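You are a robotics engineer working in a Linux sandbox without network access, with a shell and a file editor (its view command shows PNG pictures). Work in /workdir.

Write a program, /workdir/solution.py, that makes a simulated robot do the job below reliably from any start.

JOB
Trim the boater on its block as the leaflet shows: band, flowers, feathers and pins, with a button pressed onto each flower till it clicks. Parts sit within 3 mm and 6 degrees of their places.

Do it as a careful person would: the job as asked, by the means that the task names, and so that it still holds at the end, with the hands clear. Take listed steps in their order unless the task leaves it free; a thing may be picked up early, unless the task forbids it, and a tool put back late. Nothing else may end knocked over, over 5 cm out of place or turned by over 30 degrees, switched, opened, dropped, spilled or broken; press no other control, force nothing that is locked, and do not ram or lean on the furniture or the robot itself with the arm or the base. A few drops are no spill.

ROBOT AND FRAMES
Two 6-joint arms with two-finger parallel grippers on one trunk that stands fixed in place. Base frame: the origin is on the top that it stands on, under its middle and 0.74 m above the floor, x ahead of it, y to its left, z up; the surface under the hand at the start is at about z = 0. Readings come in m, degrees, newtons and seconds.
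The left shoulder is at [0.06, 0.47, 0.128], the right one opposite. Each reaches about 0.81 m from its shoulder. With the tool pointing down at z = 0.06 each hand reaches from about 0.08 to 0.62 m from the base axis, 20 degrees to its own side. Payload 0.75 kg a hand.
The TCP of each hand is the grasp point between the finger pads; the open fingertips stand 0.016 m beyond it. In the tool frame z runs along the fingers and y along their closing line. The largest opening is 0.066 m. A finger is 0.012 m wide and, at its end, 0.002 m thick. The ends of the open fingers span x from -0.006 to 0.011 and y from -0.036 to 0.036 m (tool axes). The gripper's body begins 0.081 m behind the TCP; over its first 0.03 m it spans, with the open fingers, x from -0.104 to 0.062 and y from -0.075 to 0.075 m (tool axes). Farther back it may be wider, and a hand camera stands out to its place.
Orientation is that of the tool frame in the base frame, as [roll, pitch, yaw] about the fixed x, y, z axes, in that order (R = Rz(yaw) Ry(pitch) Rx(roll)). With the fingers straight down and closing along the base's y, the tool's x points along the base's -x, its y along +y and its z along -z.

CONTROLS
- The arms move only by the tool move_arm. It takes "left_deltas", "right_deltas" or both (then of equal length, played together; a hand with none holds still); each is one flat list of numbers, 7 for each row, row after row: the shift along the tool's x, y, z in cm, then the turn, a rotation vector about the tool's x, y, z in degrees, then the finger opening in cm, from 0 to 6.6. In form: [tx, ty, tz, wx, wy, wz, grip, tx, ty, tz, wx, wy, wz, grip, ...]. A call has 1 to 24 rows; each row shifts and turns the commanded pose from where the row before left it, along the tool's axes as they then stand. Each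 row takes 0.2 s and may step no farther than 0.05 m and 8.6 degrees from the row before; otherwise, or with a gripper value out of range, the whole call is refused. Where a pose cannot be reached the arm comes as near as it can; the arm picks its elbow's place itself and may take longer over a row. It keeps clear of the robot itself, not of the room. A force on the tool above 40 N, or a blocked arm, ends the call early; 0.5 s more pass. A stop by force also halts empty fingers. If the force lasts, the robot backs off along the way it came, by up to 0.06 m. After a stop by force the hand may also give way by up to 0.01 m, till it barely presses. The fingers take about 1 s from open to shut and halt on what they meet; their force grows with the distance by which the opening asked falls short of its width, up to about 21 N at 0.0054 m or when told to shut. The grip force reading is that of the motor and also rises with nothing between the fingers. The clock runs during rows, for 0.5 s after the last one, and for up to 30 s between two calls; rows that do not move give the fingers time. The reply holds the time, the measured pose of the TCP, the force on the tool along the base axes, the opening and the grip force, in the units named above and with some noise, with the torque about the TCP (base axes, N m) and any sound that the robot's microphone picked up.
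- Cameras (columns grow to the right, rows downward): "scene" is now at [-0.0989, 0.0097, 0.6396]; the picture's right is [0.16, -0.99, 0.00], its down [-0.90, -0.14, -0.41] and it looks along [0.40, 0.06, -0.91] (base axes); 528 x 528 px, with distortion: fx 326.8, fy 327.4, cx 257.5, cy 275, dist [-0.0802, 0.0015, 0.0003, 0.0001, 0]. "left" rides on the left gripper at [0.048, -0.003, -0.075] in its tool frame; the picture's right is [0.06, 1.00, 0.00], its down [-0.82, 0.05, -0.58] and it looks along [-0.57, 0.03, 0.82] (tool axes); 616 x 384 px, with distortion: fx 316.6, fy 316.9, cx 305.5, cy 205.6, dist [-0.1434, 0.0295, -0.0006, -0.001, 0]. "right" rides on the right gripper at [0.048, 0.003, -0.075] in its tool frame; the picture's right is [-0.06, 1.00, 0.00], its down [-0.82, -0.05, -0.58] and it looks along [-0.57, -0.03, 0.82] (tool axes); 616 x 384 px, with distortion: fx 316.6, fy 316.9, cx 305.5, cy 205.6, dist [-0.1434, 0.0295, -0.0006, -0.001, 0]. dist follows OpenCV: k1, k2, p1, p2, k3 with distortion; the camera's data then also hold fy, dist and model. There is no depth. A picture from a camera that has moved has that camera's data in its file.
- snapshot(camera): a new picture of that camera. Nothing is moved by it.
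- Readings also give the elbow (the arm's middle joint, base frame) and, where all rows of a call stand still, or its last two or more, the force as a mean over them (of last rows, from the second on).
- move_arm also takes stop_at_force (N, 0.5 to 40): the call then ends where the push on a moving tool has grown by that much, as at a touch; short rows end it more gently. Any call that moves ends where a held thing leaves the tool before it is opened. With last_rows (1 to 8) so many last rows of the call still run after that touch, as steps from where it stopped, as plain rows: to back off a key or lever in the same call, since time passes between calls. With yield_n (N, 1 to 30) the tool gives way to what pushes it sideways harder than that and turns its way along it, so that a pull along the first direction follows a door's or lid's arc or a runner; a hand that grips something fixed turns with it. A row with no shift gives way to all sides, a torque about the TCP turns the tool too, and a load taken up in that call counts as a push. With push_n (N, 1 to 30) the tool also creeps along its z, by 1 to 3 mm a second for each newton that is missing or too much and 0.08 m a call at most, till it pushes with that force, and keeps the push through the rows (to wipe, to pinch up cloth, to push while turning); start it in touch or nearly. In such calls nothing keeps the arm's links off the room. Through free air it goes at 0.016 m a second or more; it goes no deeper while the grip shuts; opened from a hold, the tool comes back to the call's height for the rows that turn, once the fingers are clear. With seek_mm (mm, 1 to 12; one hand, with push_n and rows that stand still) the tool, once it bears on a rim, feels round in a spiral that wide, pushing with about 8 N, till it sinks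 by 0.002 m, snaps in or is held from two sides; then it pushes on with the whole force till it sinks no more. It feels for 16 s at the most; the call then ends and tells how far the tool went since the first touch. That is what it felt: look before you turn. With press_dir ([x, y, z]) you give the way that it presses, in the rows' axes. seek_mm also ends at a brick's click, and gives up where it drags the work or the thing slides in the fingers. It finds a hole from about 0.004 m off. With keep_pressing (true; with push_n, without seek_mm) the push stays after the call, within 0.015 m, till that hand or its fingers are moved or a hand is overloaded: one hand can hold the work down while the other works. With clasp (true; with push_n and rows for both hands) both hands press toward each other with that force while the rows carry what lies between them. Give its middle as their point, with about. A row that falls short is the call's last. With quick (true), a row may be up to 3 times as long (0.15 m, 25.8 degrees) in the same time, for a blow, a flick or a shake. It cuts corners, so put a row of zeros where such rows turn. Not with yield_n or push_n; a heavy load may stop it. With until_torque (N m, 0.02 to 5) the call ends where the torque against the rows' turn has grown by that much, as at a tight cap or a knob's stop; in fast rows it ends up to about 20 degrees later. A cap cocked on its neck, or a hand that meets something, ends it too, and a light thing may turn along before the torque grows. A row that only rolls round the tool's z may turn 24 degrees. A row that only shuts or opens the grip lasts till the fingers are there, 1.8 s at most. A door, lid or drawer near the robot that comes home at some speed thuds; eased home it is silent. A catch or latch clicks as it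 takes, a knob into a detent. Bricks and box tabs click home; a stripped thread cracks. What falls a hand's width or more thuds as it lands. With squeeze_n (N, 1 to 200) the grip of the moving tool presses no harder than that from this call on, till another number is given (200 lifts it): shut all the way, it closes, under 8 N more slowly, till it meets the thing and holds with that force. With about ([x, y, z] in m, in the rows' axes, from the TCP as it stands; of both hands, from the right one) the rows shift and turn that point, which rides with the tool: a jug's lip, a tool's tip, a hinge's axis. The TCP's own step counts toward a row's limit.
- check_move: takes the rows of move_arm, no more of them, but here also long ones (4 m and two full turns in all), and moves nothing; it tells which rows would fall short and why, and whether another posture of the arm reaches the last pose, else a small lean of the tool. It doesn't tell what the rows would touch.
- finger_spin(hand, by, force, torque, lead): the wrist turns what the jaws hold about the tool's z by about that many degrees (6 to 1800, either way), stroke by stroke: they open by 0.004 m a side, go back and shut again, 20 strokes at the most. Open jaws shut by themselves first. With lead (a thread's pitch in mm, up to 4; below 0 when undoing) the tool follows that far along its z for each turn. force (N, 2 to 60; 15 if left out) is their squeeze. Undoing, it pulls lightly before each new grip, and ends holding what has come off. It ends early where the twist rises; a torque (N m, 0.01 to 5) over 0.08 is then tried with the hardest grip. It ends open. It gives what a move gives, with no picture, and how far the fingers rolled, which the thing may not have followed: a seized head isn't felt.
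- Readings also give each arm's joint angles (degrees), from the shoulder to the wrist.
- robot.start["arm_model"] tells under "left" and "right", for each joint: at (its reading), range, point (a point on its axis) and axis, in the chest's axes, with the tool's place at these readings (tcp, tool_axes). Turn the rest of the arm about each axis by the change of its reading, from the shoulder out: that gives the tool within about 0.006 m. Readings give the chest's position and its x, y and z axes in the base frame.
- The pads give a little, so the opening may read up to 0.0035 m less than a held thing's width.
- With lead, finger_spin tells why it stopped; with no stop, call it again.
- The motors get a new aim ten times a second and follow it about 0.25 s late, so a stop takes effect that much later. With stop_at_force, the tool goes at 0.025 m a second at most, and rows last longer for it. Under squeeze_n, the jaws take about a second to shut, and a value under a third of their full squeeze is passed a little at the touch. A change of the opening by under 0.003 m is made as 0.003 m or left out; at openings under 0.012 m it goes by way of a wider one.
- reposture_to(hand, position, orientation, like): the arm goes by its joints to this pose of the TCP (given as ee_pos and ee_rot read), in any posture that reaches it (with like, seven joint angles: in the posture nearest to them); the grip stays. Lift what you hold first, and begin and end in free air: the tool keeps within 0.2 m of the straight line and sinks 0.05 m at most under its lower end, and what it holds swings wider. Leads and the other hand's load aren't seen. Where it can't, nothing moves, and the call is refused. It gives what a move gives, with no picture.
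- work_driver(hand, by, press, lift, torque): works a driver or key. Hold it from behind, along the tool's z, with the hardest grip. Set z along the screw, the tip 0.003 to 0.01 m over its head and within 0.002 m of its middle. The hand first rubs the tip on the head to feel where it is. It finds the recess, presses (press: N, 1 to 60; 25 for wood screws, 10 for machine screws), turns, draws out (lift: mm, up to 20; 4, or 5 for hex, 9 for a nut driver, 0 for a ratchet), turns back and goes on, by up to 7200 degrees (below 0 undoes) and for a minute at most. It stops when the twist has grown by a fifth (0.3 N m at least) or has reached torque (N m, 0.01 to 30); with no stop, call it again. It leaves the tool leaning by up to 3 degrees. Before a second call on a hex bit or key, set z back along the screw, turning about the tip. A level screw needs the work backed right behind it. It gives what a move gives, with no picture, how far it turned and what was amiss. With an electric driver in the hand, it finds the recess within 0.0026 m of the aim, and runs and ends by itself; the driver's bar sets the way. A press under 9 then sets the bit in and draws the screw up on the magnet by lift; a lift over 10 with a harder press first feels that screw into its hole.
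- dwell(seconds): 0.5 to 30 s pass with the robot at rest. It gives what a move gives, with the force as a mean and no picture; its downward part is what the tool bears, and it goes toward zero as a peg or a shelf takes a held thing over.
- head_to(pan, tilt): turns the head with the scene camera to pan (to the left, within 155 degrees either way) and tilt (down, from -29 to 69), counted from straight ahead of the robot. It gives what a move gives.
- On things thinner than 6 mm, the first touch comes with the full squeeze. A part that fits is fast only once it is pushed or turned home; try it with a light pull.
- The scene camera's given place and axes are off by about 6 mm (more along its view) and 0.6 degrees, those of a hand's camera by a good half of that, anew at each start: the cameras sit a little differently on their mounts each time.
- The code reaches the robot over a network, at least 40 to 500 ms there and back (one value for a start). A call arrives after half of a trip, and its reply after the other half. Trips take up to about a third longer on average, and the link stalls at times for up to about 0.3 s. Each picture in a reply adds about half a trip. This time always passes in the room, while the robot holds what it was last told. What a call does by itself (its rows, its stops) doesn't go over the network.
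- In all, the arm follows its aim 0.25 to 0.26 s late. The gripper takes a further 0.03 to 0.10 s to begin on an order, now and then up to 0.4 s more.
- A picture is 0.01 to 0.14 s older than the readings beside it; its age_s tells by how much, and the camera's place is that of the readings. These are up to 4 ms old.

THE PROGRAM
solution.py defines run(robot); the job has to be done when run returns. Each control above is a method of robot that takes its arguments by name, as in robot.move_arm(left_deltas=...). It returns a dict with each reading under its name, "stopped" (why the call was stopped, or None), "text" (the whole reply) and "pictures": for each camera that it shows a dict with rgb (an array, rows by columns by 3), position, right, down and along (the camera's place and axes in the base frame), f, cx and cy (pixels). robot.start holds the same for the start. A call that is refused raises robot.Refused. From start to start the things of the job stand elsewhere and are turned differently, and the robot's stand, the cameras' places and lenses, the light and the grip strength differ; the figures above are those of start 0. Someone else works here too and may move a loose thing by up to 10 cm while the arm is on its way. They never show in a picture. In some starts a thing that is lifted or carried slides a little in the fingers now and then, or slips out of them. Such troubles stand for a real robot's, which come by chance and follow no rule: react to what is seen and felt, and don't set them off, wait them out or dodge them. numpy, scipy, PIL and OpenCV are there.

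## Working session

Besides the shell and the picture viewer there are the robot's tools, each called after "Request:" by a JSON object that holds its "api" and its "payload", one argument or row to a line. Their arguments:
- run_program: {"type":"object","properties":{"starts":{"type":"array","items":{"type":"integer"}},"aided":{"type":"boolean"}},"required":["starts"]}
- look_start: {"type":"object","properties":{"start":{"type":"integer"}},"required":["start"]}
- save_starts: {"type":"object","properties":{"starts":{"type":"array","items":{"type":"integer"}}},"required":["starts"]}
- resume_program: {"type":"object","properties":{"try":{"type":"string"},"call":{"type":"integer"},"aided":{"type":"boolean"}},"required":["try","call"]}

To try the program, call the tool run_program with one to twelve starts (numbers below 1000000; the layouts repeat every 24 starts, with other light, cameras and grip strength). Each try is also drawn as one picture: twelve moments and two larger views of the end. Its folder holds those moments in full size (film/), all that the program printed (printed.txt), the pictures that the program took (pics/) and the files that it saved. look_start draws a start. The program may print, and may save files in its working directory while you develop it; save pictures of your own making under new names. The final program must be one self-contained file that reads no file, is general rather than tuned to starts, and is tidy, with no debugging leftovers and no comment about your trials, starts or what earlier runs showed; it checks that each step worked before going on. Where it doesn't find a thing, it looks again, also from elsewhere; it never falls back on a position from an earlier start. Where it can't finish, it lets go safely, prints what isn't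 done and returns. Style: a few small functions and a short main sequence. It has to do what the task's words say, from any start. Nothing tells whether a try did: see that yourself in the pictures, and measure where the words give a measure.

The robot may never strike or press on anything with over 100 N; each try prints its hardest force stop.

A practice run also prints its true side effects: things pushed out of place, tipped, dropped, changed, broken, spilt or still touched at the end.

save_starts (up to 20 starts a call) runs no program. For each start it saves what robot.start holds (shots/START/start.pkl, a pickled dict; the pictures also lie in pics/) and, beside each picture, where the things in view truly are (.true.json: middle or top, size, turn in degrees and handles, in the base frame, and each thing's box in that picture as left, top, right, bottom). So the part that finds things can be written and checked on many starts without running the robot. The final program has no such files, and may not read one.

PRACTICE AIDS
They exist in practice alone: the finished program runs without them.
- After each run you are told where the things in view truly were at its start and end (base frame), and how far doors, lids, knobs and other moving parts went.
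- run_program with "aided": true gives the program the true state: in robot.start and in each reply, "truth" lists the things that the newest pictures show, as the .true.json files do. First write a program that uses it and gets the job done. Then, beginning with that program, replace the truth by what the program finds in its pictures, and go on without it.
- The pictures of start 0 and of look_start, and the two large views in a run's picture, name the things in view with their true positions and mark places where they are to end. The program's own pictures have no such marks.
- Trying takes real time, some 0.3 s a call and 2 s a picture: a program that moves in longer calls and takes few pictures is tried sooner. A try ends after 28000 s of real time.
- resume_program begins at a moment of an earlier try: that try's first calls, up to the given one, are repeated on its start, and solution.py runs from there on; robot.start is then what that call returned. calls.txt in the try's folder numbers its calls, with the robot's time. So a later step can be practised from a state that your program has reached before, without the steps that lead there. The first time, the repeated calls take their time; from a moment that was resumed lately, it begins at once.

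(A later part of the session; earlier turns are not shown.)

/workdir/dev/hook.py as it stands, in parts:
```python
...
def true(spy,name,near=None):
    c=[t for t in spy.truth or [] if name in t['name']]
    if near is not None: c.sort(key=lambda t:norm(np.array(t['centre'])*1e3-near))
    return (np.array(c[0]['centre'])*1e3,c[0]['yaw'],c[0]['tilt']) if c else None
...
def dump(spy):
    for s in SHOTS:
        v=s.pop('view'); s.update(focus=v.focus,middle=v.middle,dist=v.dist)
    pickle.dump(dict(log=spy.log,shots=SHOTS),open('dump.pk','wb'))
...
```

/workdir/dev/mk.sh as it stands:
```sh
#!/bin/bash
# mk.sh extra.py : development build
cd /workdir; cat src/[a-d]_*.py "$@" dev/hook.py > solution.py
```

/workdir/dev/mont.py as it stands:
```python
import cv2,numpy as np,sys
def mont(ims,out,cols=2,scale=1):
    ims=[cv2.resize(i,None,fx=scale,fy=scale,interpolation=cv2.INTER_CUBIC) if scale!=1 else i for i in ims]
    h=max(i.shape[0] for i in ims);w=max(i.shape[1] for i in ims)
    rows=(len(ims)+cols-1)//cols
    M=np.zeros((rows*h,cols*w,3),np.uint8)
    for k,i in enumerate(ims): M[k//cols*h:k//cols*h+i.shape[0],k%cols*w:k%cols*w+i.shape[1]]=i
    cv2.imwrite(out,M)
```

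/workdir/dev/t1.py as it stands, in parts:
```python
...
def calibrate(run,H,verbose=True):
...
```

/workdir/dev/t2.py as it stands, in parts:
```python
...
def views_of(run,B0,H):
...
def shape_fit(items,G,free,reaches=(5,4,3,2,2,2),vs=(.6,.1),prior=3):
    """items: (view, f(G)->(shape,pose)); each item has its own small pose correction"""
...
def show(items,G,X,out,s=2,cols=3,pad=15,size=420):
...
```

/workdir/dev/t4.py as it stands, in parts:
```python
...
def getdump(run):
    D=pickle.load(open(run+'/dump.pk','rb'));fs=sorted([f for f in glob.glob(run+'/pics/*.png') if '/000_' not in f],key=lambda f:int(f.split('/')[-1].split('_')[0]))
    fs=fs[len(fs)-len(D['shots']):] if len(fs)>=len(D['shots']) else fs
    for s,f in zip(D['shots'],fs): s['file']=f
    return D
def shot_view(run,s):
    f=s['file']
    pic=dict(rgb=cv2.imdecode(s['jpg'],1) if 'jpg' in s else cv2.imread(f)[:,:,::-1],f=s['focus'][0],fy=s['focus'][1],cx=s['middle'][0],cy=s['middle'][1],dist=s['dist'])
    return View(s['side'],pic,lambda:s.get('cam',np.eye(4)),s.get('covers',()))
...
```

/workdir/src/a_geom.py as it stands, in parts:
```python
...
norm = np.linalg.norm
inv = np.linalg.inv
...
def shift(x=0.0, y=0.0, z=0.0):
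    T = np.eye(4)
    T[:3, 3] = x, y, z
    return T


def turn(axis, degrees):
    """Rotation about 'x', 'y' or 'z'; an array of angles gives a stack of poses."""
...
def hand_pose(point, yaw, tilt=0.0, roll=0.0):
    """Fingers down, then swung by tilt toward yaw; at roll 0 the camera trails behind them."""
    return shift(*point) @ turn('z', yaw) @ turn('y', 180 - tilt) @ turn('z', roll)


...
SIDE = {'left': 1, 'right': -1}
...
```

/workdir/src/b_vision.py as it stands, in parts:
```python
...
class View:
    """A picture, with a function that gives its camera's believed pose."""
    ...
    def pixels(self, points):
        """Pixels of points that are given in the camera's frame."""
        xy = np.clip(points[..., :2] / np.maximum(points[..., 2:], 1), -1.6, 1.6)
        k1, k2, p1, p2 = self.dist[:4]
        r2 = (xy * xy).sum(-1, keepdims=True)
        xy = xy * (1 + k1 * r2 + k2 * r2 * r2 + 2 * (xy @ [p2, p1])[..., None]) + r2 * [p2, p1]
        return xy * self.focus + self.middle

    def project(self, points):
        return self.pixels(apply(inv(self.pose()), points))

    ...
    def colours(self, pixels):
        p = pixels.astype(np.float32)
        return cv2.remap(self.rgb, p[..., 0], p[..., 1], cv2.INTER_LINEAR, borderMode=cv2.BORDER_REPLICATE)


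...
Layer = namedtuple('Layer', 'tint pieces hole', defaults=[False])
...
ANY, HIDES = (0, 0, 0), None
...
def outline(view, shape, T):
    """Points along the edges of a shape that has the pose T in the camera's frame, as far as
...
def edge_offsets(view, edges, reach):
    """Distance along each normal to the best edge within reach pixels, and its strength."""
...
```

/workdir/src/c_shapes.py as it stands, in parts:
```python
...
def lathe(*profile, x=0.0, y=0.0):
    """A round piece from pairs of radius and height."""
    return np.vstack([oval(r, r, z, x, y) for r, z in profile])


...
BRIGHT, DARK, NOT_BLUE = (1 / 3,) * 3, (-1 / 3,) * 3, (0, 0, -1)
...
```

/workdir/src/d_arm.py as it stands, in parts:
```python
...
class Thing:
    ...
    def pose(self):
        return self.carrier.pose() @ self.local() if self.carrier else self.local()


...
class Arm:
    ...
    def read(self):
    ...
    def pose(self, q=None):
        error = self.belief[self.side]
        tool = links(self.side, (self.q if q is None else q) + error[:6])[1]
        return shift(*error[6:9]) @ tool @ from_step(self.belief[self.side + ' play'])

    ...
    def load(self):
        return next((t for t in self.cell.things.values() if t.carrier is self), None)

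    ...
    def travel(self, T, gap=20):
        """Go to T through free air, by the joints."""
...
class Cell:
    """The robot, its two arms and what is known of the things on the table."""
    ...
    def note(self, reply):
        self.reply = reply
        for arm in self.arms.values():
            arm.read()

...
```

View /workdir/pics/a.png

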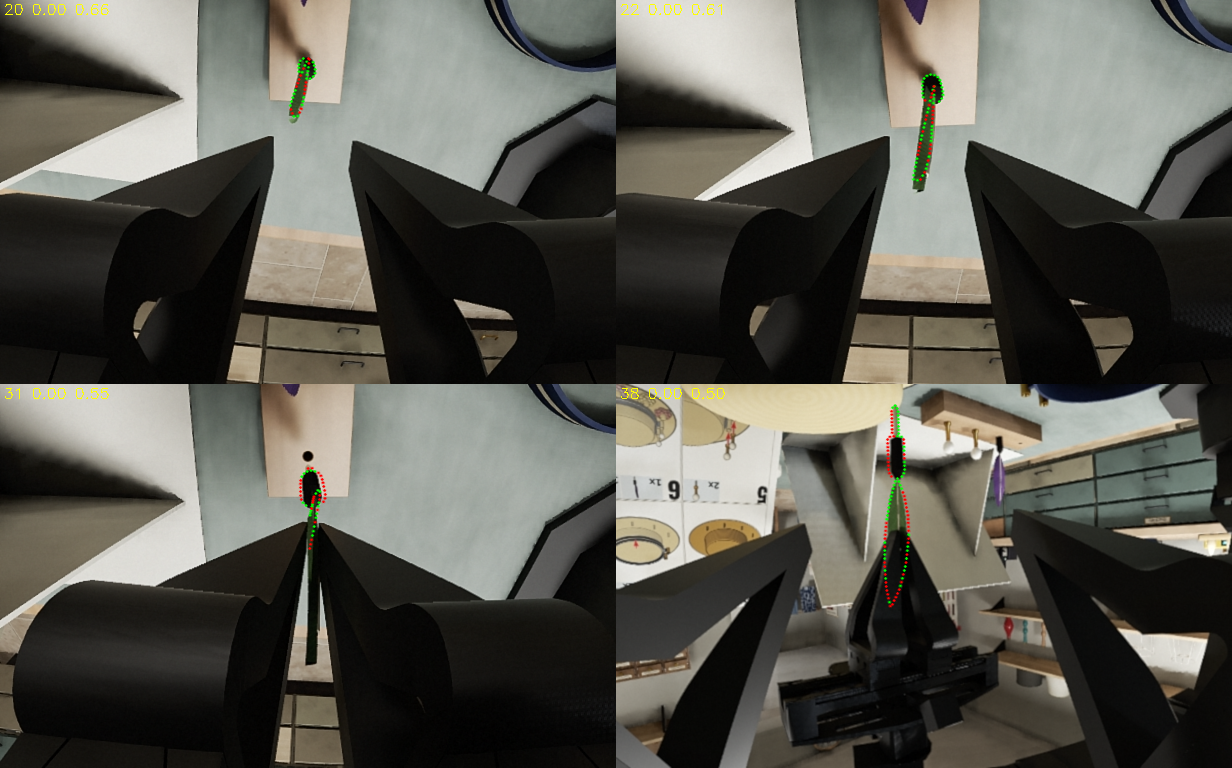

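```bash
cd /workdir && python3 - <<'E'
import pickle,numpy as np
np.set_printoptions(precision=0,suppress=True,linewidth=200)
for s in range(0,24,2):
    d=pickle.load(open(f'shots/{s}/start.pkl','rb'))
    print(s,np.array(d['left_ee_pos'])*1e3,np.array(d['right_ee_pos'])*1e3,np.array(d['left_ee_rot']),d['head pan, tilt'],np.array(d['pictures']['scene']['position'])*1e3,d['chest position'])
print(list(d))
E
cat > dev/x2.py <<'E'
def vantage(point,dist,yaw,tilt,ray=18):
    R=hand_pose((0,0,0),yaw,tilt);d=np.array([48,0,-75])+dist*np.array([-np.sin(np.radians(ray)),0,np.cos(np.radians(ray))])
    return shift(*point)@R@shift(*-d)
def run(robot):
    c=Cell(robot);out=[]
    def snap(cam):
        r=robot.snapshot(camera=cam);p=r['pictures'][cam]
        out.append(dict(cam=cam,pic=p,truth=r['truth'],read={k:v for k,v in c.reply.items() if k not in('pictures','truth')}))
    for a in c.arms.values(): a.travel(hand_pose((200,490*SIDE[a.side],260),0))
    for pan,tilt in ((0,60),(38,58),(-38,58)):
        c.note(robot.head_to(pan=pan,tilt=tilt));snap('scene')
    hat=np.array([t for o in out for t in o['truth'] if t['name']=='plain boater'][0]['centre'])*1e3
    a=c.arms['left'];a.travel(hand_pose((hat[0]+10,hat[1]+100,260),-60,10));snap('left');a.travel(hand_pose((200,490,260),0))
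    a=c.arms['right'];a.travel(hand_pose((hat[0]+10,hat[1]-170,240),60,10));snap('right')
    pickle.dump(out,open('views.pk','wb'))
E
dev/mk.sh dev/x2.py
```

```text
0 [288. 206. 292.] [344. -81. 249.] [179.  -0. 180.] [8.9, 66.0] [-99.  10. 640.] [-0.0001, -0.0001, 0.1279]
2 [298. 190. 250.] [ 330. -124.  250.] [179.  -0. 180.] [4.6, 64.0] [-96.   5. 642.] [0.0001, -0.0, 0.1281]
4 [348. 231. 250.] [349. -55. 249.] [179.  -1. 180.] [18.9, 56.2] [-90.  24. 651.] [0.0002, -0.0001, 0.1282]
6 [332. 119. 250.] [ 346. -233.  250.] [179.  -0. 180.] [5.7, 57.5] [-88.   7. 650.] [-0.0001, 0.0001, 0.128]
8 [344. 237. 251.] [ 334. -111.  249.] [179.  -1. 180.] [6.5, 51.8] [-82.   9. 657.] [0.0, 0.0, 0.1279]
10 [304. 181. 251.] [ 336. -108.  249.] [179.  -0. 180.] [6.6, 58.5] [-89.   8. 648.] [-0.0, 0.0001, 0.1279]
12 [322. 144. 250.] [ 307. -174.  251.] [179.  -0. 180.] [2.3, 55.9] [-86.   3. 652.] [-0.0, 0.0001, 0.128]
14 [312. 166. 250.] [ 335. -111.  250.] [179.  -0. 180.] [8.0, 56.1] [-86.  10. 652.] [-0.0, -0.0, 0.1281]
16 [301. 185. 251.] [ 338. -103.  250.] [180.  -0. 180.] [4.5, 52.5] [-82.   6. 656.] [0.0001, 0.0001, 0.1278]
18 [323. 141. 271.] [ 335. -111.  249.] [179.  -0. 180.] [13.8, 61.2] [-94.  16. 645.] [-0.0001, -0.0, 0.128]
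20 [312. 165. 250.] [273. -93. 293.] [179.  -1. 180.] [-2.4, 54.3] [-84.  -3. 654.] [-0.0, 0.0001, 0.1279]
22 [317. 155. 250.] [ 255. -134.  300.] [179.  -0. 180.] [6.0, 63.8] [-96.   7. 642.] [0.0001, -0.0001, 0.128]
['stopped', 'text', 'time', 'left_ee_pos', 'left_ee_rot', 'left_wrist_force', 'left_wrist_torque', 'left_gripper_width', 'left_grip_force', 'left_joint angles', 'left_elbow', 'right_ee_pos', 'right_ee_rot', 'right_wrist_force', 'right_wrist_torque', 'right_gripper_width', 'right_grip_force', 'right_joint angles', 'right_elbow', 'chest position', 'chest axes', 'head pan, tilt', 'pictures', 'arm_model']
```

Request:
{"api": "run_program", "payload": {
  "starts": [24],
  "aided": true
}}

```text
start 24: the program ran to its end; ended at 12 s after 8 calls; force stops 0; side effects: none; picture: runs/015_start24/film.png
truly, at the start (base frame, m): navy hat band middle [0.162, 0.279, 0.013], turned -178.0 degrees; green feather middle [0.352, 0.391, 0.07], turned -83.0 degrees; pearl hat pin middle [0.362, 0.292, 0.038], turned -83.0 degrees; purple feather middle [0.358, 0.341, 0.07], turned -83.0 degrees; pearl hat pin middle [0.368, 0.242, 0.038], turned -83.0 degrees; red felt flower middle [0.157, -0.089, 0.006], turned -156.0 degrees; yellow felt flower middle [0.096, 0.114, 0.006], turned -107.0 degrees; pink felt flower middle [0.046, -0.182, 0.006], turned -106.0 degrees; blue felt flower middle [0.196, -0.249, 0.006], turned 85.0 degrees; gilt press button middle [0.227, -0.194, 0.007], turned 107.0 degrees; gilt press button middle [0.267, -0.234, 0.007], turned -24.0 degrees; gilt press button middle [0.379, -0.23, 0.007], turned 63.0 degrees; gilt press button middle [0.291, -0.19, 0.007], turned 103.0 degrees; plain boater middle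 [0.292, 0.02, 0.055], turned -90.0 degrees; feather holder middle [0.359, 0.316, 0.014], turned -83.0 degrees; leaflet middle [0.537, -0.153, 0.133], turned -92.0 degrees
truly, at the end (base frame, m): navy hat band middle [0.162, 0.279, 0.013], turned -178.0 degrees; green feather middle [0.352, 0.391, 0.07], turned -83.0 degrees; pearl hat pin middle [0.362, 0.292, 0.038], turned -83.0 degrees; purple feather middle [0.358, 0.341, 0.07], turned -83.0 degrees; pearl hat pin middle [0.368, 0.242, 0.038], turned -83.0 degrees; red felt flower middle [0.157, -0.089, 0.006], turned -156.0 degrees; yellow felt flower middle [0.096, 0.114, 0.006], turned -107.0 degrees; pink felt flower middle [0.046, -0.182, 0.006], turned -106.0 degrees; blue felt flower middle [0.196, -0.249, 0.006], turned 85.0 degrees; gilt press button middle [0.227, -0.194, 0.007], turned 107.0 degrees; gilt press button middle [0.267, -0.234, 0.007], turned -24.0 degrees; gilt press button middle [0.379, -0.23, 0.007], turned 63.0 degrees; gilt press button middle [0.291, -0.19, 0.007], turned 103.0 degrees; long brim piece middle [0.29, -0.47, 0.012], turned 0.0 degrees; short brim piece middle [0.29, -0.55, 0.012], turned 90.0 degrees; short brim piece middle [0.29, -0.39, 0.012], turned 90.0 degrees
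Traceback (most recent call last):
  File "solution.py", line 761, in run
    try: _run(spy)
         ~~~~^^^^^
  File "solution.py", line 716, in run
    hat=np.array([t for o in out for t in o['truth'] if t['name']=='plain boater'][0]['centre'])*1e3
                 ~~~~~~~~~~~~~~~~~~~~~~~~~~~~~~~~~~~~~~~~~~~~~~~~~~~~~~~~~~~~~~~~~^^^
IndexError: list index out of range
calls 8 pictures 0 time 11.9
```

```bash
cd /workdir && python3 - <<'E'
import pickle
D=pickle.load(open('runs/015_start24/dump.pk','rb'))
for n,name,kw,r in D['log']: print(n,name,[t['name'][-6:] for t in r.get('truth') or []][:20])
E
ls runs/015_start24/pics; python3 - <<'E'
import sys,glob;sys.path.append('/workdir/dev')
from mont import *
mont([cv2.imread(f) for f in sorted(glob.glob('/workdir/runs/015_start24/pics/*_scene.png'))],'/workdir/pics/a.png',2)
E
```

```text
1 move_arm ['t band', 'eather', 'at pin', 'eather', 'at pin', 'flower', 'flower', 'flower', 'flower', 'button', 'button', 'button', 'button', 'boater', 'eaflet', 'holder']
2 move_arm ['t band', 'eather', 'at pin', 'eather', 'at pin', 'flower', 'flower', 'flower', 'flower', 'button', 'button', 'button', 'button', ' piece', ' piece', ' piece']
3 head_to ['t band', 'eather', 'at pin', 'eather', 'at pin', 'flower', 'flower', 'flower', 'flower', 'button', 'button', 'button', 'button', ' piece', ' piece', ' piece']
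4 snapshot ['t band', 'eather', 'at pin', 'eather', 'at pin', 'flower', 'flower', 'flower', 'flower', 'button', 'button', 'button', 'button', ' piece', ' piece', ' piece']
5 head_to ['t band', 'eather', 'at pin', 'eather', 'at pin', 'flower', 'flower', 'flower', 'flower', 'button', 'button', 'button', 'button', ' piece', ' piece', ' piece']
6 snapshot ['t band', 'eather', 'at pin', 'eather', 'at pin', 'flower', 'flower', 'flower', 'flower', 'button', 'button', 'button', 'button', ' piece', ' piece', 'holder']
7 head_to ['t band', 'eather', 'at pin', 'eather', 'at pin', 'flower', 'flower', 'flower', 'flower', 'button', 'button', 'button', 'button', ' piece', ' piece', 'holder']
8 snapshot ['t band', 'eather', 'at pin', 'eather', 'at pin', 'flower', 'flower', 'flower', 'flower', 'button', 'button', 'button', 'button', ' piece', ' piece', ' piece']
000_left.json
000_left.png
000_right.json
000_right.png
000_scene.json
000_scene.png
005_scene.json
005_scene.png
007_scene.json
007_scene.png
009_scene.json
009_scene.png
```

View /workdir/pics/a.png

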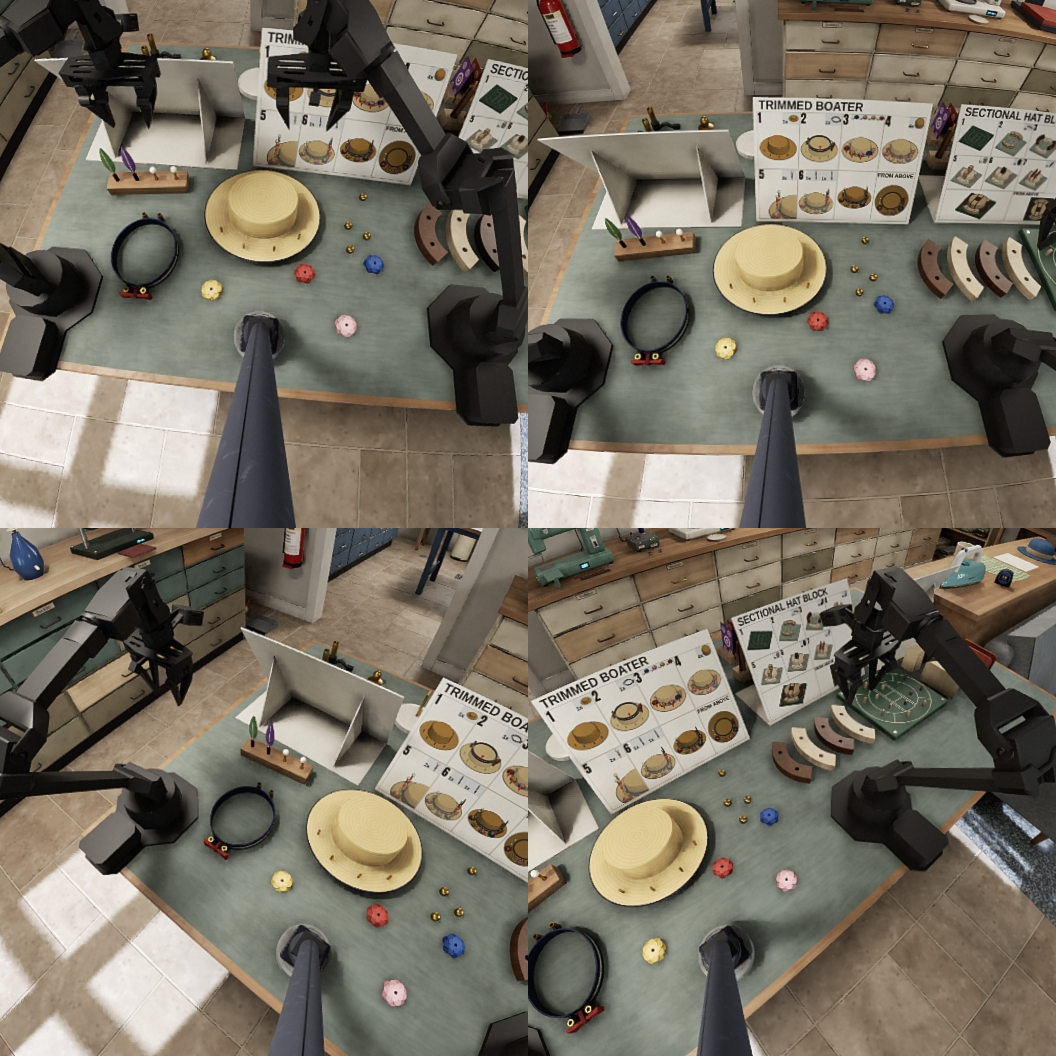

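```bash
cd /workdir && sed -i "s/for o in out for t in o\['truth'\] if/for t in robot.start['truth'] if/" dev/x2.py && dev/mk.sh dev/x2.py && python3 - <<'E'
import json,numpy as np,glob
for s in range(24):
    T={}
    for f in glob.glob(f'shots/{s}/pics/*.true.json'):
        for t in json.load(open(f))['things']: T[(t['name'],tuple(t['centre']))]=t
    T=list(T.values());P=lambda t:np.array(t['centre'][:2])*1e3
    hat=P([t for t in T if 'boater' in t['name']][0])
    out=[]
    for t in T:
        if 'flower' in t['name'] or 'button' in t['name']:
            d=P(t)-hat;r=np.hypot(d[0]/127,d[1]/137);gap=np.hypot(*d)*(1-1/r)
            if gap<35 or P(t)[0]>hat[0]+95 or np.hypot(*P(t))<110 or P(t)[1]<-330: out.append(f"{t['name'][:3]}({P(t)[0]:.0f},{P(t)[1]:.0f}) g{gap:.0f}")
    b=[t for t in T if 'band' in t['name']]
    print(s,hat,'nf',sum('flower' in t['name'] for t in T),'nb',sum('button' in t['name'] for t in T),'band',*[(P(t),t['yaw']) for t in b],'leaf',*[(P(t)-hat,t['yaw']) for t in T if 'leaflet' in t['name'] and t['yaw']<0],*out)
E
```

```text
0 [292.  20.] nf 4 nb 4 band (array([162., 279.]), -178.0) leaf (array([ 245., -173.]), -92.0)
1 [292. -30.] nf 4 nb 4 band (array([148., 227.]), 2.0) leaf (array([ 240., -185.]), -90.0) pin(393,-163) g34
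2 [292. -30.] nf 4 nb 4 band (array([177., 261.]), 152.0) leaf (array([ 253., -214.]), -88.0) red(392,-208) g70 gil(169,-73) g2 gil(406,-385) g237
3 [292. -30.] nf 4 nb 4 band (array([192., 245.]), 81.0) leaf gil(409,-228) g96
4 [342. 120.] nf 4 nb 4 band (array([267., 457.]), -96.0) leaf (array([ 257., -227.]), -88.0) yel(450,-211) g212 gil(466,-35) g66
5 [292. -30.] nf 4 nb 4 band (array([146., 231.]), 163.0) leaf (array([ 251., -226.]), -93.0) yel(270,-364) g198 blu(122,-349) g227 gil(394,-231) g91
6 [342. -30.] nf 4 nb 4 band (array([154., 247.]), -105.0) leaf (array([ 244., -189.]), -90.0) blu(414,-166) g19 gil(453,-389) g240 gil(365,-373) g207
7 [342.  20.] nf 4 nb 4 band (array([212., 291.]), 95.0) leaf (array([ 259., -161.]), -89.0) gil(458,-218) g130 gil(457,-354) g255
8 [342.  70.] nf 4 nb 4 band (array([234., 303.]), -178.0) leaf (array([ 250., -185.]), -90.0) gil(466,-246) g204 gil(375,-89) g26
9 [342. -30.] nf 4 nb 4 band (array([197., 276.]), 138.0) leaf (array([ 242., -151.]), -90.0) red(214,-352) g211 blu(248,-150) g20 gil(422,-349) g193 gil(129,-335) g239 gil(285,-354) g192
10 [342.  20.] nf 4 nb 4 band (array([308., 282.]), 93.0) leaf (array([ 255., -151.]), -89.0) gil(410,-126) g26 gil(66,-47) g157
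11 [292. -30.] nf 4 nb 4 band (array([102., 274.]), -138.0) leaf (array([ 256., -176.]), -91.0) blu(344,-346) g184 gil(318,-169) g5 gil(413,-305) g165 gil(408,-252) g116 gil(406,-421) g271
12 [342. -30.] nf 4 nb 4 band (array([197., 283.]), -104.0) leaf (array([ 253., -158.]), -93.0) gil(536,-446) g324 gil(187,-426) g290
13 [292. -30.] nf 4 nb 4 band (array([127., 245.]), -68.0) leaf (array([ 261., -222.]), -89.0) yel(234,-344) g183 gil(448,-1) g31 gil(392,-255) g111 gil(143,-360) g227 gil(296,-373) g206
14 [342.  20.] nf 4 nb 4 band (array([206., 282.]), -21.0) leaf (array([ 248., -203.]), -91.0)
15 [342.  20.] nf 4 nb 4 band (array([138., 273.]), -167.0) leaf (array([ 251., -211.]), -92.0)
16 [342.  20.] nf 4 nb 4 band (array([191., 291.]), 30.0) leaf (array([ 246., -173.]), -90.0) red(192,-11) g26 gil(432,145) g21 gil(332,-134) g17
17 [342.  20.] nf 4 nb 4 band (array([173., 271.]), -8.0) leaf (array([ 249., -181.]), -89.0) red(444,-107) g30 gil(458,-340) g242
18 [342.  20.] nf 4 nb 4 band (array([247., 316.]), 76.0) leaf (array([ 252., -163.]), -89.0)
19 [342.  20.] nf 4 nb 4 band (array([275., 395.]), -70.0) leaf (array([ 247., -180.]), -90.0) gil(193,15) g22
20 [342.  20.] nf 4 nb 4 band (array([241., 274.]), -12.0) leaf gil(352,-127) g10
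21 [342.  20.] nf 4 nb 4 band (array([218., 327.]), 83.0) leaf yel(380,-128) g16
22 [292. -30.] nf 4 nb 4 band (array([136., 235.]), 175.0) leaf yel(374,-165) g24 gil(216,-164) g20 gil(300,-195) g28
23 [292. -30.] nf 4 nb 4 band (array([149., 288.]), -141.0) leaf (array([ 250., -160.]), -88.0) pin(389,-362) g210 gil(91,42) g85 gil(266,-187) g22
```

Request:
{"api": "run_program", "payload": {
  "starts": [26,36,37,40,28],
  "aided": true
}}

```text
start 26: the program ran to its end; ended at 27 s after 13 calls; force stops 0; side effects: none; picture: runs/016_start26/film.png
truly, at the start (base frame, m): navy hat band middle [0.177, 0.261, 0.013], turned 152.0 degrees; green feather middle [0.371, 0.372, 0.07], turned -90.0 degrees; pearl hat pin middle [0.369, 0.272, 0.038], turned -90.0 degrees; purple feather middle [0.371, 0.322, 0.07], turned -90.0 degrees; pearl hat pin middle [0.369, 0.222, 0.038], turned -90.0 degrees; red felt flower middle [0.392, -0.208, 0.006], turned 31.0 degrees; yellow felt flower middle [0.112, -0.025, 0.006], turned 85.0 degrees; pink felt flower middle [0.358, -0.319, 0.006], turned 143.0 degrees; blue felt flower middle [0.128, -0.324, 0.006], turned -169.0 degrees; gilt press button middle [0.169, -0.073, 0.007], turned -86.0 degrees; gilt press button middle [0.406, -0.385, 0.007], turned -164.0 degrees; gilt press button middle [0.218, -0.248, 0.007], turned -99.0 degrees; gilt press button middle [0.283, -0.32, 0.007], turned 110.0 degrees; plain boater middle [0.292, -0.03, 0.055], turned -90.0 degrees; feather holder middle [0.369, 0.297, 0.014], turned -90.0 degrees; leaflet middle [0.526, 0.26, 0.133], turned 90.0 degrees
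truly, at the end (base frame, m): navy hat band middle [0.177, 0.261, 0.013], turned 152.0 degrees; green feather middle [0.371, 0.372, 0.07], turned -90.0 degrees; pearl hat pin middle [0.369, 0.272, 0.038], turned -90.0 degrees; purple feather middle [0.371, 0.322, 0.07], turned -90.0 degrees; pearl hat pin middle [0.369, 0.222, 0.038], turned -90.0 degrees; red felt flower middle [0.392, -0.208, 0.006], turned 31.0 degrees; yellow felt flower middle [0.112, -0.025, 0.006], turned 85.0 degrees; pink felt flower middle [0.358, -0.319, 0.006], turned 143.0 degrees; blue felt flower middle [0.128, -0.324, 0.006], turned -169.0 degrees; gilt press button middle [0.169, -0.073, 0.007], turned -86.0 degrees; gilt press button middle [0.406, -0.385, 0.007], turned -164.0 degrees; gilt press button middle [0.218, -0.248, 0.007], turned -99.0 degrees; gilt press button middle [0.283, -0.32, 0.007], turned 110.0 degrees; plain boater middle [0.292, -0.03, 0.055], turned -90.0 degrees; leaflet middle [0.545, -0.244, 0.133], turned -88.0 degrees; short brim piece middle [0.29, -0.44, 0.012], turned 90.0 degrees
calls 13 pictures 0 time 26.5

start 36: the program ran to its end; ended at 27 s after 13 calls; force stops 0; side effects: none; picture: runs/016_start36/film.png
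truly, at the start (base frame, m): navy hat band middle [0.197, 0.283, 0.013], turned -104.0 degrees; green feather middle [0.413, 0.322, 0.07], turned -90.0 degrees; pearl hat pin middle [0.412, 0.222, 0.038], turned -90.0 degrees; purple feather middle [0.413, 0.272, 0.07], turned -90.0 degrees; pearl hat pin middle [0.412, 0.172, 0.038], turned -90.0 degrees; red felt flower middle [0.412, -0.287, 0.006], turned -137.0 degrees; yellow felt flower middle [0.244, -0.305, 0.006], turned 81.0 degrees; pink felt flower middle [0.147, -0.174, 0.006], turned -128.0 degrees; blue felt flower middle [0.155, -0.04, 0.006], turned -116.0 degrees; gilt press button middle [0.18, -0.109, 0.007], turned 19.0 degrees; gilt press button middle [0.536, -0.446, 0.007], turned -4.0 degrees; gilt press button middle [0.187, -0.426, 0.007], turned -79.0 degrees; gilt press button middle [0.342, -0.207, 0.007], turned 164.0 degrees; plain boater middle [0.342, -0.03, 0.055], turned -90.0 degrees; feather holder middle [0.412, 0.247, 0.014], turned -90.0 degrees; leaflet middle [0.576, 0.26, 0.133], turned 90.0 degrees
truly, at the end (base frame, m): navy hat band middle [0.197, 0.283, 0.013], turned -104.0 degrees; green feather middle [0.413, 0.322, 0.07], turned -90.0 degrees; pearl hat pin middle [0.412, 0.222, 0.038], turned -90.0 degrees; purple feather middle [0.413, 0.272, 0.07], turned -90.0 degrees; pearl hat pin middle [0.412, 0.172, 0.038], turned -90.0 degrees; red felt flower middle [0.412, -0.287, 0.006], turned -137.0 degrees; yellow felt flower middle [0.244, -0.305, 0.006], turned 81.0 degrees; pink felt flower middle [0.147, -0.174, 0.006], turned -128.0 degrees; blue felt flower middle [0.155, -0.04, 0.006], turned -116.0 degrees; gilt press button middle [0.18, -0.109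, 0.007], turned 19.0 degrees; gilt press button middle [0.536, -0.446, 0.007], turned -4.0 degrees; gilt press button middle [0.187, -0.426, 0.007], turned -79.0 degrees; gilt press button middle [0.342, -0.207, 0.007], turned 164.0 degrees; plain boater middle [0.342, -0.03, 0.055], turned -90.0 degrees; leaflet middle [0.595, -0.188, 0.133], turned -93.0 degrees; short brim piece middle [0.34, -0.44, 0.012], turned 90.0 degrees
calls 13 pictures 0 time 26.8

start 37: the program ran to its end; ended at 25 s after 13 calls; force stops 0; side effects: none; picture: runs/016_start37/film.png
truly, at the start (base frame, m): navy hat band middle [0.127, 0.245, 0.013], turned -68.0 degrees; green feather middle [0.356, 0.308, 0.07], turned -86.0 degrees; pearl hat pin middle [0.362, 0.208, 0.038], turned -86.0 degrees; purple feather middle [0.36, 0.258, 0.07], turned -86.0 degrees; pearl hat pin middle [0.366, 0.158, 0.038], turned -86.0 degrees; red felt flower middle [0.124, -0.158, 0.006], turned -173.0 degrees; yellow felt flower middle [0.234, -0.344, 0.006], turned -90.0 degrees; pink felt flower middle [0.188, -0.242, 0.006], turned 76.0 degrees; blue felt flower middle [0.052, -0.208, 0.006], turned 177.0 degrees; gilt press button middle [0.448, -0.001, 0.007], turned 110.0 degrees; gilt press button middle [0.392, -0.255, 0.007], turned -157.0 degrees; gilt press button middle [0.143, -0.36, 0.007], turned -22.0 degrees; gilt press button middle [0.296, -0.373, 0.007], turned -1.0 degrees; plain boater middle [0.292, -0.03, 0.055], turned -90.0 degrees; leaflet middle [0.553, -0.252, 0.133], turned -89.0 degrees; feather holder middle [0.36, 0.233, 0.014], turned -86.0 degrees
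truly, at the end (base frame, m): navy hat band middle [0.127, 0.245, 0.013], turned -68.0 degrees; green feather middle [0.356, 0.308, 0.07], turned -86.0 degrees; pearl hat pin middle [0.362, 0.208, 0.038], turned -86.0 degrees; purple feather middle [0.36, 0.258, 0.07], turned -86.0 degrees; pearl hat pin middle [0.366, 0.158, 0.038], turned -86.0 degrees; red felt flower middle [0.124, -0.158, 0.006], turned -173.0 degrees; yellow felt flower middle [0.234, -0.344, 0.006], turned -90.0 degrees; pink felt flower middle [0.188, -0.242, 0.006], turned 76.0 degrees; blue felt flower middle [0.052, -0.208, 0.006], turned 177.0 degrees; gilt press button middle [0.448, -0.001, 0.007], turned 110.0 degrees; gilt press button middle [0.392, -0.255, 0.007], turned -157.0 degrees; gilt press button middle [0.143, -0.36, 0.007], turned -22.0 degrees; gilt press button middle [0.296, -0.373, 0.007], turned -1.0 degrees; plain boater middle [0.292, -0.03, 0.055], turned -90.0 degrees; leaflet middle [0.553, -0.252, 0.133], turned -89.0 degrees; short brim piece middle [0.29, -0.44, 0.012], turned 90.0 degrees
calls 13 pictures 0 time 24.9

start 40: the program ran to its end; ended at 28 s after 13 calls; force stops 0; side effects: none; picture: runs/016_start40/film.png
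truly, at the start (base frame, m): navy hat band middle [0.191, 0.291, 0.013], turned 30.0 degrees; green feather middle [0.421, 0.385, 0.07], turned -90.0 degrees; pearl hat pin middle [0.42, 0.285, 0.038], turned -90.0 degrees; purple feather middle [0.421, 0.335, 0.07], turned -90.0 degrees; pearl hat pin middle [0.42, 0.235, 0.038], turned -90.0 degrees; red felt flower middle [0.192, -0.011, 0.006], turned -152.0 degrees; yellow felt flower middle [0.094, -0.294, 0.006], turned 39.0 degrees; pink felt flower middle [0.182, -0.224, 0.006], turned 63.0 degrees; blue felt flower middle [0.422, -0.291, 0.006], turned -64.0 degrees; gilt press button middle [0.432, 0.145, 0.007], turned 86.0 degrees; gilt press button middle [0.407, -0.211, 0.007], turned 167.0 degrees; gilt press button middle [0.332, -0.134, 0.007], turned 40.0 degrees; gilt press button middle [0.239, -0.167, 0.007], turned -165.0 degrees; plain boater middle [0.342, 0.02, 0.055], turned -90.0 degrees; leaflet middle [0.588, -0.153, 0.133], turned -90.0 degrees; feather holder middle [0.42, 0.31, 0.014], turned -90.0 degrees
truly, at the end (base frame, m): navy hat band middle [0.191, 0.291, 0.013], turned 30.0 degrees; green feather middle [0.421, 0.385, 0.07], turned -90.0 degrees; pearl hat pin middle [0.42, 0.285, 0.038], turned -90.0 degrees; purple feather middle [0.421, 0.335, 0.07], turned -90.0 degrees; pearl hat pin middle [0.42, 0.235, 0.038], turned -90.0 degrees; red felt flower middle [0.192, -0.011, 0.006], turned -152.0 degrees; yellow felt flower middle [0.094, -0.294, 0.006], turned 39.0 degrees; pink felt flower middle [0.182, -0.224, 0.006], turned 63.0 degrees; blue felt flower middle [0.422, -0.291, 0.006], turned -64.0 degrees; gilt press button middle [0.432, 0.145, 0.007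], turned 86.0 degrees; gilt press button middle [0.407, -0.211, 0.007], turned 167.0 degrees; gilt press button middle [0.332, -0.134, 0.007], turned 40.0 degrees; gilt press button middle [0.239, -0.167, 0.007], turned -165.0 degrees; plain boater middle [0.342, 0.02, 0.055], turned -90.0 degrees; leaflet middle [0.588, -0.153, 0.133], turned -90.0 degrees; short brim piece middle [0.34, -0.39, 0.012], turned 90.0 degrees
calls 13 pictures 0 time 27.3

start 28: the program ran to its end; ended at 23 s after 13 calls; force stops 0; side effects: none; picture: runs/016_start28/film.png
truly, at the start (base frame, m): navy hat band middle [0.267, 0.457, 0.013], turned -96.0 degrees; green feather middle [0.432, 0.48, 0.07], turned -97.0 degrees; pearl hat pin middle [0.419, 0.38, 0.038], turned -97.0 degrees; purple feather middle [0.426, 0.43, 0.07], turned -97.0 degrees; pearl hat pin middle [0.413, 0.331, 0.038], turned -97.0 degrees; red felt flower middle [0.244, -0.065, 0.006], turned -100.0 degrees; yellow felt flower middle [0.45, -0.211, 0.006], turned 55.0 degrees; pink felt flower middle [0.152, 0.139, 0.006], turned -103.0 degrees; blue felt flower middle [0.345, -0.08, 0.006], turned 159.0 degrees; gilt press button middle [0.417, -0.134, 0.007], turned 50.0 degrees; gilt press button middle [0.466, -0.035, 0.007], turned 17.0 degrees; gilt press button middle [0.342, -0.167, 0.007], turned 67.0 degrees; gilt press button middle [0.283, -0.165, 0.007], turned -9.0 degrees; plain boater middle [0.342, 0.12, 0.055], turned -90.0 degrees; feather holder middle [0.422, 0.405, 0.014], turned -97.0 degrees; leaflet middle [0.599, -0.107, 0.133], turned -88.0 degrees
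truly, at the end (base frame, m): navy hat band middle [0.267, 0.457, 0.013], turned -96.0 degrees; green feather middle [0.432, 0.48, 0.07], turned -97.0 degrees; pearl hat pin middle [0.419, 0.38, 0.038], turned -97.0 degrees; purple feather middle [0.426, 0.43, 0.07], turned -97.0 degrees; pearl hat pin middle [0.413, 0.331, 0.038], turned -97.0 degrees; red felt flower middle [0.244, -0.065, 0.006], turned -100.0 degrees; yellow felt flower middle [0.45, -0.211, 0.006], turned 55.0 degrees; pink felt flower middle [0.152, 0.139, 0.006], turned -103.0 degrees; blue felt flower middle [0.345, -0.08, 0.006], turned 159.0 degrees; gilt press button middle [0.417, -0.134, 0.007], turned 50.0 degrees; gilt press button middle [0.466, -0.035, 0.007], turned 17.0 degrees; gilt press button middle [0.342, -0.167, 0.007], turned 67.0 degrees; gilt press button middle [0.283, -0.165, 0.007], turned -9.0 degrees; plain boater middle [0.342, 0.12, 0.055], turned -90.0 degrees; leaflet middle [0.599, -0.107, 0.133], turned -88.0 degrees; short brim piece middle [0.34, -0.29, 0.012], turned 90.0 degrees
calls 13 pictures 0 time 22.9
```

```bash
cd /workdir && cat > dev/lib.py <<'E'
import sys,glob,pickle,json,time,os
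sys.path.append('/workdir/dev')
from mont import mont
for f in sorted(glob.glob('/workdir/src/[a-z]_*.py')): exec(compile(open(f).read(),f,'exec'))
np.set_printoptions(precision=1,suppress=True,linewidth=200)
def big(view,s=1): return cv2.resize(view.rgb[:,:,::-1].astype(np.uint8),None,fx=s,fy=s,interpolation=cv2.INTER_CUBIC)
def dots(im,uv,col=(0,0,255),s=1,r=1):
    for u,v in np.reshape(uv,(-1,2)):
        if abs(u)<5000 and abs(v)<5000: cv2.circle(im,(int(((u+.5)*s-.5)*16),int(((v+.5)*s-.5)*16)),int(r*16),col,-1,cv2.LINE_AA,4)
def overlay(im,view,shape,T,s=1,r=1):
    e=outline(view,shape,inv(view.pose())@T)
    if len(e.points)==0: return
    m,st=edge_offsets(view,e,2);ok=(st>.05)&(abs(m)<1.2);uv=view.pixels(e.points)
    dots(im,uv[ok],(0,255,0),s,r);dots(im,uv[~ok],(0,0,255),s,r)
def given(p):
    T=shift(*np.multiply(p['position'],1e3));T[:3,:3]=np.transpose([p['right'],p['down'],p['along']]);return T
def gview(p,cam='scene'):
    T=given(p);return View(cam,p,lambda:T)
def truth_of(layout):
    T={}
    for f in glob.glob(f'/workdir/shots/{layout%24}/pics/*.true.json'):
        for t in json.load(open(f))['things']: T[(t['name'],tuple(t['centre']))]=t
    return [dict(t,p=np.array(t['centre'])*1e3) for t in T.values()]
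def collected():
    return {int(f.split('start')[1].split('/')[0]):pickle.load(open(f,'rb')) for f in sorted(glob.glob('/workdir/runs/016*/views.pk'))}
E
cat > /tmp/q.py <<'E'
exec(open('/workdir/dev/lib.py').read())
C=collected();ims=[]
X,Y=np.meshgrid(np.arange(700,-100,-2.),np.arange(650,-700,-2.),indexing='ij')
for s,V in C.items():
    v=gview(V[0]['pic']);uv=v.project(np.stack([X,Y,0*X],-1))
    im=cv2.remap(v.rgb,uv[...,0].astype(np.float32),uv[...,1].astype(np.float32),1)[:,:,::-1].astype(np.uint8).copy()
    cv2.putText(im,str(s),(5,20),0,.7,(0,255,255),2);ims.append(im)
ims.append(C[37][3]['pic']['rgb'][:,:,::-1])
mont(ims,'pics/a.png',2)
E
python3 /tmp/q.py
```

```text
(no output)
```

View /workdir/pics/a.png

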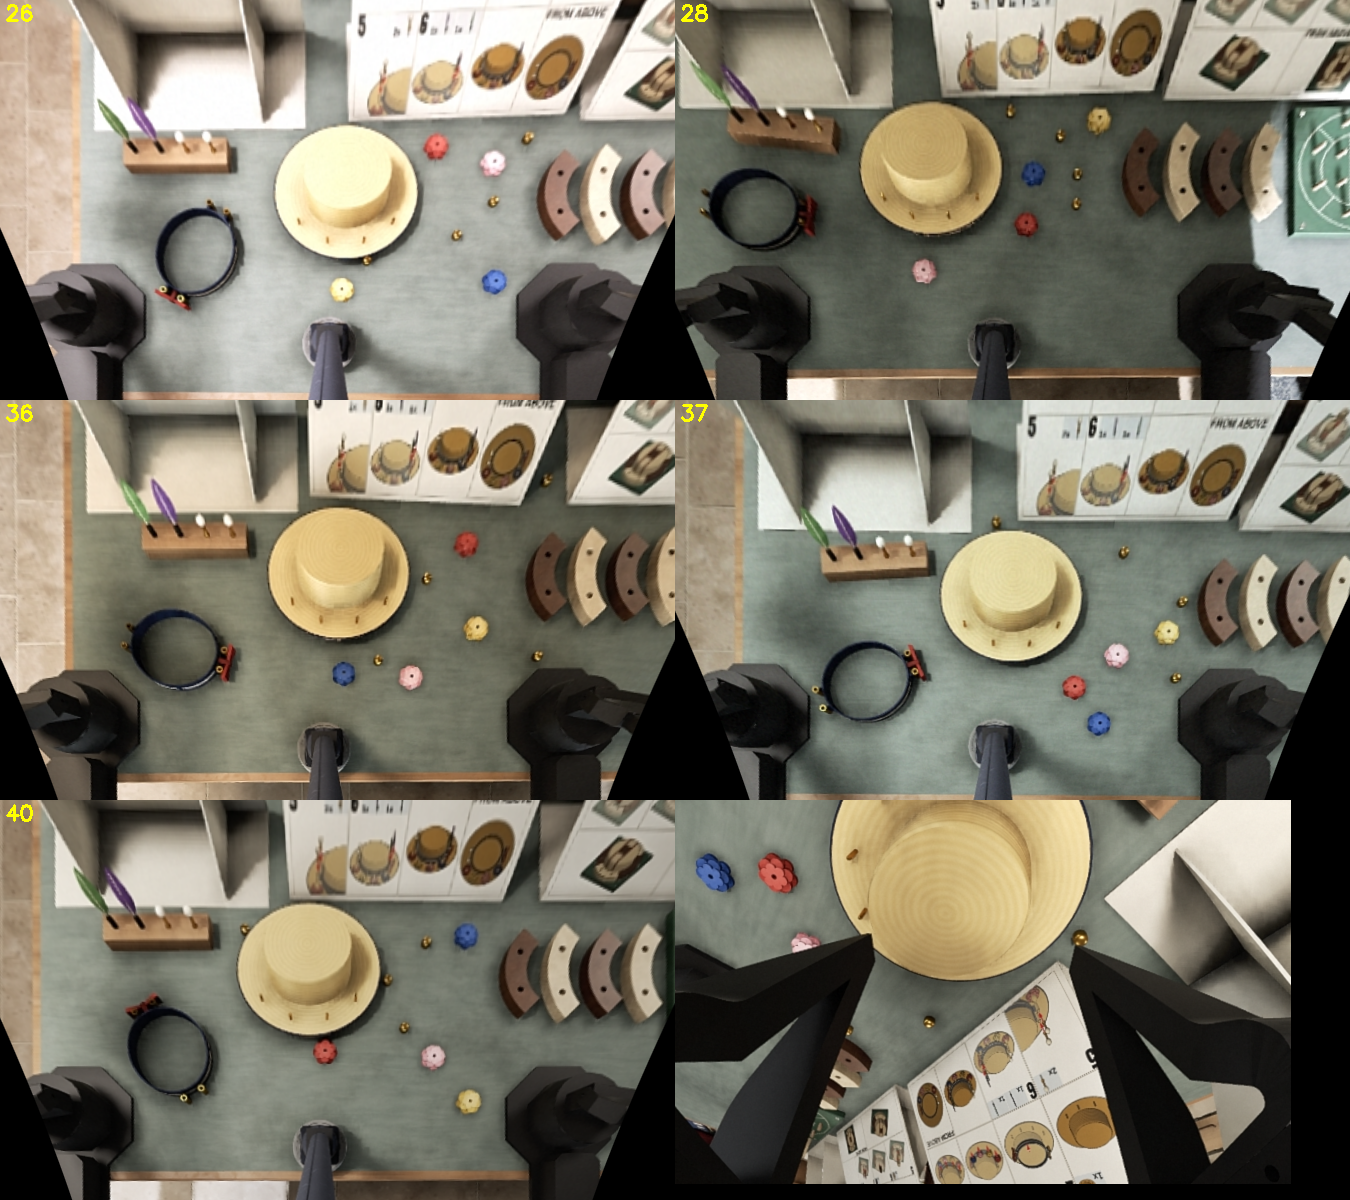

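```bash
cd /workdir && cat > /tmp/q.py <<'E'
exec(open('/workdir/dev/lib.py').read())
np.set_printoptions(precision=2)
C=collected();pics=[(s,pickle.load(open(f'shots/{s}/start.pkl','rb'))['pictures']['scene']) for s in range(24)]+[(s,V[0]['pic']) for s,V in C.items()]
S={}
for s,p in pics:
    v=gview(p);T=truth_of(s)
    X,Y=np.meshgrid(np.arange(40,400,6.),np.arange(-350,350,6.));tab=np.median(np.log(v.colours(v.project(np.stack([X,Y,0*X],-1)))+12).reshape(-1,3),0)
    S.setdefault('table',[]).append([tab[0]-tab[1],tab[2]-tab[1],tab[1]])
    for t in T:
        u=v.project(t['p'][None]+[0,0,{'green':15,'purpl':15}.get(t['name'][:5],3)])[0];b=t['box']
        if s<24 and 'flower' in t['name']: u=np.array([b[0]+b[2],b[1]+b[3]])/2
        r={'flow':6,'butt':3,'boat':10,'hold':4,'feat':2}
        k=[r[x] for x in r if x in t['name']]
        if not k: continue
        a=np.log(v.rgb[int(u[1])-k[0]:int(u[1])+k[0]+1,int(u[0])-k[0]:int(u[0])+k[0]+1]+12).reshape(-1,3)-tab
        c=np.c_[a[:,0]-a[:,1],a[:,2]-a[:,1],a[:,1]]
        if 'butt' in t['name'] or 'feather' in t['name'][5:]: c=c[np.argsort(-norm(c[:,:2],axis=1))[:12]]
        S.setdefault(t['name'],[]).append(np.median(c,0))
for k,a in S.items(): print(k.ljust(20),len(a),*[np.percentile(np.array(a)[:,i],[3,20,50,80,97]) for i in range(3)])
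E
python3 /tmp/q.py
```

```text
Traceback (most recent call last):
  File "/tmp/q.py", line 10, in <module>
    u=v.project(t['p'][None]+[0,0,{'green':15,'purpl':15}.get(t['name'][:5],3)])[0];b=t['box']
                                                                                      ~^^^^^^^
KeyError: 'box'
```

```bash
cd /workdir && sed -i "s/;b=t\['box'\]//; /if s<24 and/d" /tmp/q.py && python3 /tmp/q.py
```

```text
table                29 [-0.08 -0.06 -0.03  0.01  0.03] [-0.19 -0.15 -0.1  -0.07 -0.04] [4.68 4.85 4.97 5.06 5.22]
green feather        29 [-0.25 -0.23 -0.18 -0.12  0.01] [-0.44 -0.38 -0.33 -0.29  0.05] [-0.46 -0.29 -0.1   0.21  0.47]
purple feather       29 [0.06 0.31 0.35 0.41 0.45] [0.09 0.5  0.54 0.65 0.68] [-1.09 -0.8  -0.65 -0.21  0.19]
red felt flower      29 [0.53 0.64 0.71 0.77 0.82] [-0.05 -0.02 -0.01  0.    0.03] [-0.56 -0.45 -0.38 -0.28 -0.19]
yellow felt flower   29 [0.03 0.09 0.11 0.13 0.17] [-0.32 -0.28 -0.21 -0.17 -0.11] [-0.18  0.24  0.33  0.44  0.52]
pink felt flower     29 [0.1  0.12 0.17 0.22 0.27] [0.06 0.09 0.1  0.12 0.14] [-0.16  0.07  0.28  0.37  0.48]
blue felt flower     29 [-0.25 -0.23 -0.23 -0.21 -0.18] [0.42 0.46 0.53 0.55 0.59] [-0.58 -0.43 -0.28 -0.19 -0.11]
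gilt press button    116 [0.05 0.15 0.24 0.29 0.33] [-0.91 -0.7  -0.51 -0.28 -0.07] [-1.09 -0.72 -0.49 -0.25 -0.1 ]
plain boater         29 [0.04 0.12 0.15 0.19 0.21] [-0.32 -0.29 -0.25 -0.2  -0.09] [-0.09  0.12  0.27  0.4   0.49]
feather holder       27 [0.16 0.18 0.23 0.26 0.31] [-0.21 -0.19 -0.17 -0.15 -0.11] [-0.04  0.11  0.16  0.18  0.22]
```

```bash
cd /workdir && cat > /tmp/q.py <<'E'
exec(open('/workdir/dev/t2.py').read().split("if __name__=='__main__':\n    B,V")[0])
exec("def rundir"+open('/workdir/dev/t4.py').read().split("def rundir")[1].split("if __name__")[0])
B,V=calibrate('runs/006_start0',(292,20,0),False)
V5=views_of('runs/005_start0',B,(292,20,0))
H=shift(359.5,316.3,0)@turn('z',-83)
def vw(run,n):
    D=getdump(run);return shot_view(run,[s for s in D['shots'] if s['n']==n][0])
G=dict(w0=1,w1=7.5,w2=11.3,w3=12.8,w4=11.5,w5=7.2,w6=.8,top=104,l1=.3,l3=2,l5=6,l6=8,r=5,h=20.5,r2=3,h2=24,t=.8,q=1)
def feather(G):
    zs=(25,37,49,62,78,93,G['top']);ws=[G['w%d'%i] for i in range(7)]
    ls=np.interp(zs,(25,37,62,93,G['top']),(0,G['l1'],G['l3'],G['l5'],G['l6']))
    ring=lambda i:np.array([[s*ws[i],ls[i]+u*G['t'],zs[i]] for s in(1,-1) for u in (1,-1)])
    return [Layer(DARK,[lathe((G['r'],0),(G['r'],G['h']),(G['r2'],G['h2']))]),Layer(ANY,[np.vstack([ring(i) for i in k]) for k in ((0,1,2),(1,2,3),(2,3,4),(3,4,5),(4,5,6))])]
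it=[(v,lambda G,x=x:(feather(G),H@shift(x,0,28))) for v,x in ((V5[-1],-75),(V5[-1],-25),(V5[-2],-25),(vw('runs/013_start0',154),-25),(vw('runs/013_start0',156),-25),(vw('runs/013_start0',154),-75),(vw('runs/014_start0',20),-75),(vw('runs/014_start0',22),-75))]
X=shape_fit(it,G,[k for k in G if k not in('q',)],vs=(.7,.15),prior=1.5)
show(it,G,X,'pics/a.png',cols=4,size=330)
E
python3 /tmp/q.py
```

```text
w0=1.14(0.10) w1=9.37(0.11) w2=10.89(0.14) w3=12.10(1.27) w4=10.95(0.36) w5=6.87(0.11) w6=1.30(0.10) top=103.96(0.18) l1=3.57(0.28) l3=3.26(0.09) l5=6.49(0.27) l6=7.70(0.24) r=5.15(0.02) h=19.76(0.14) r2=2.48(0.14) h2=24.19(0.17) t=-0.01(0.14) | med 0.18
```

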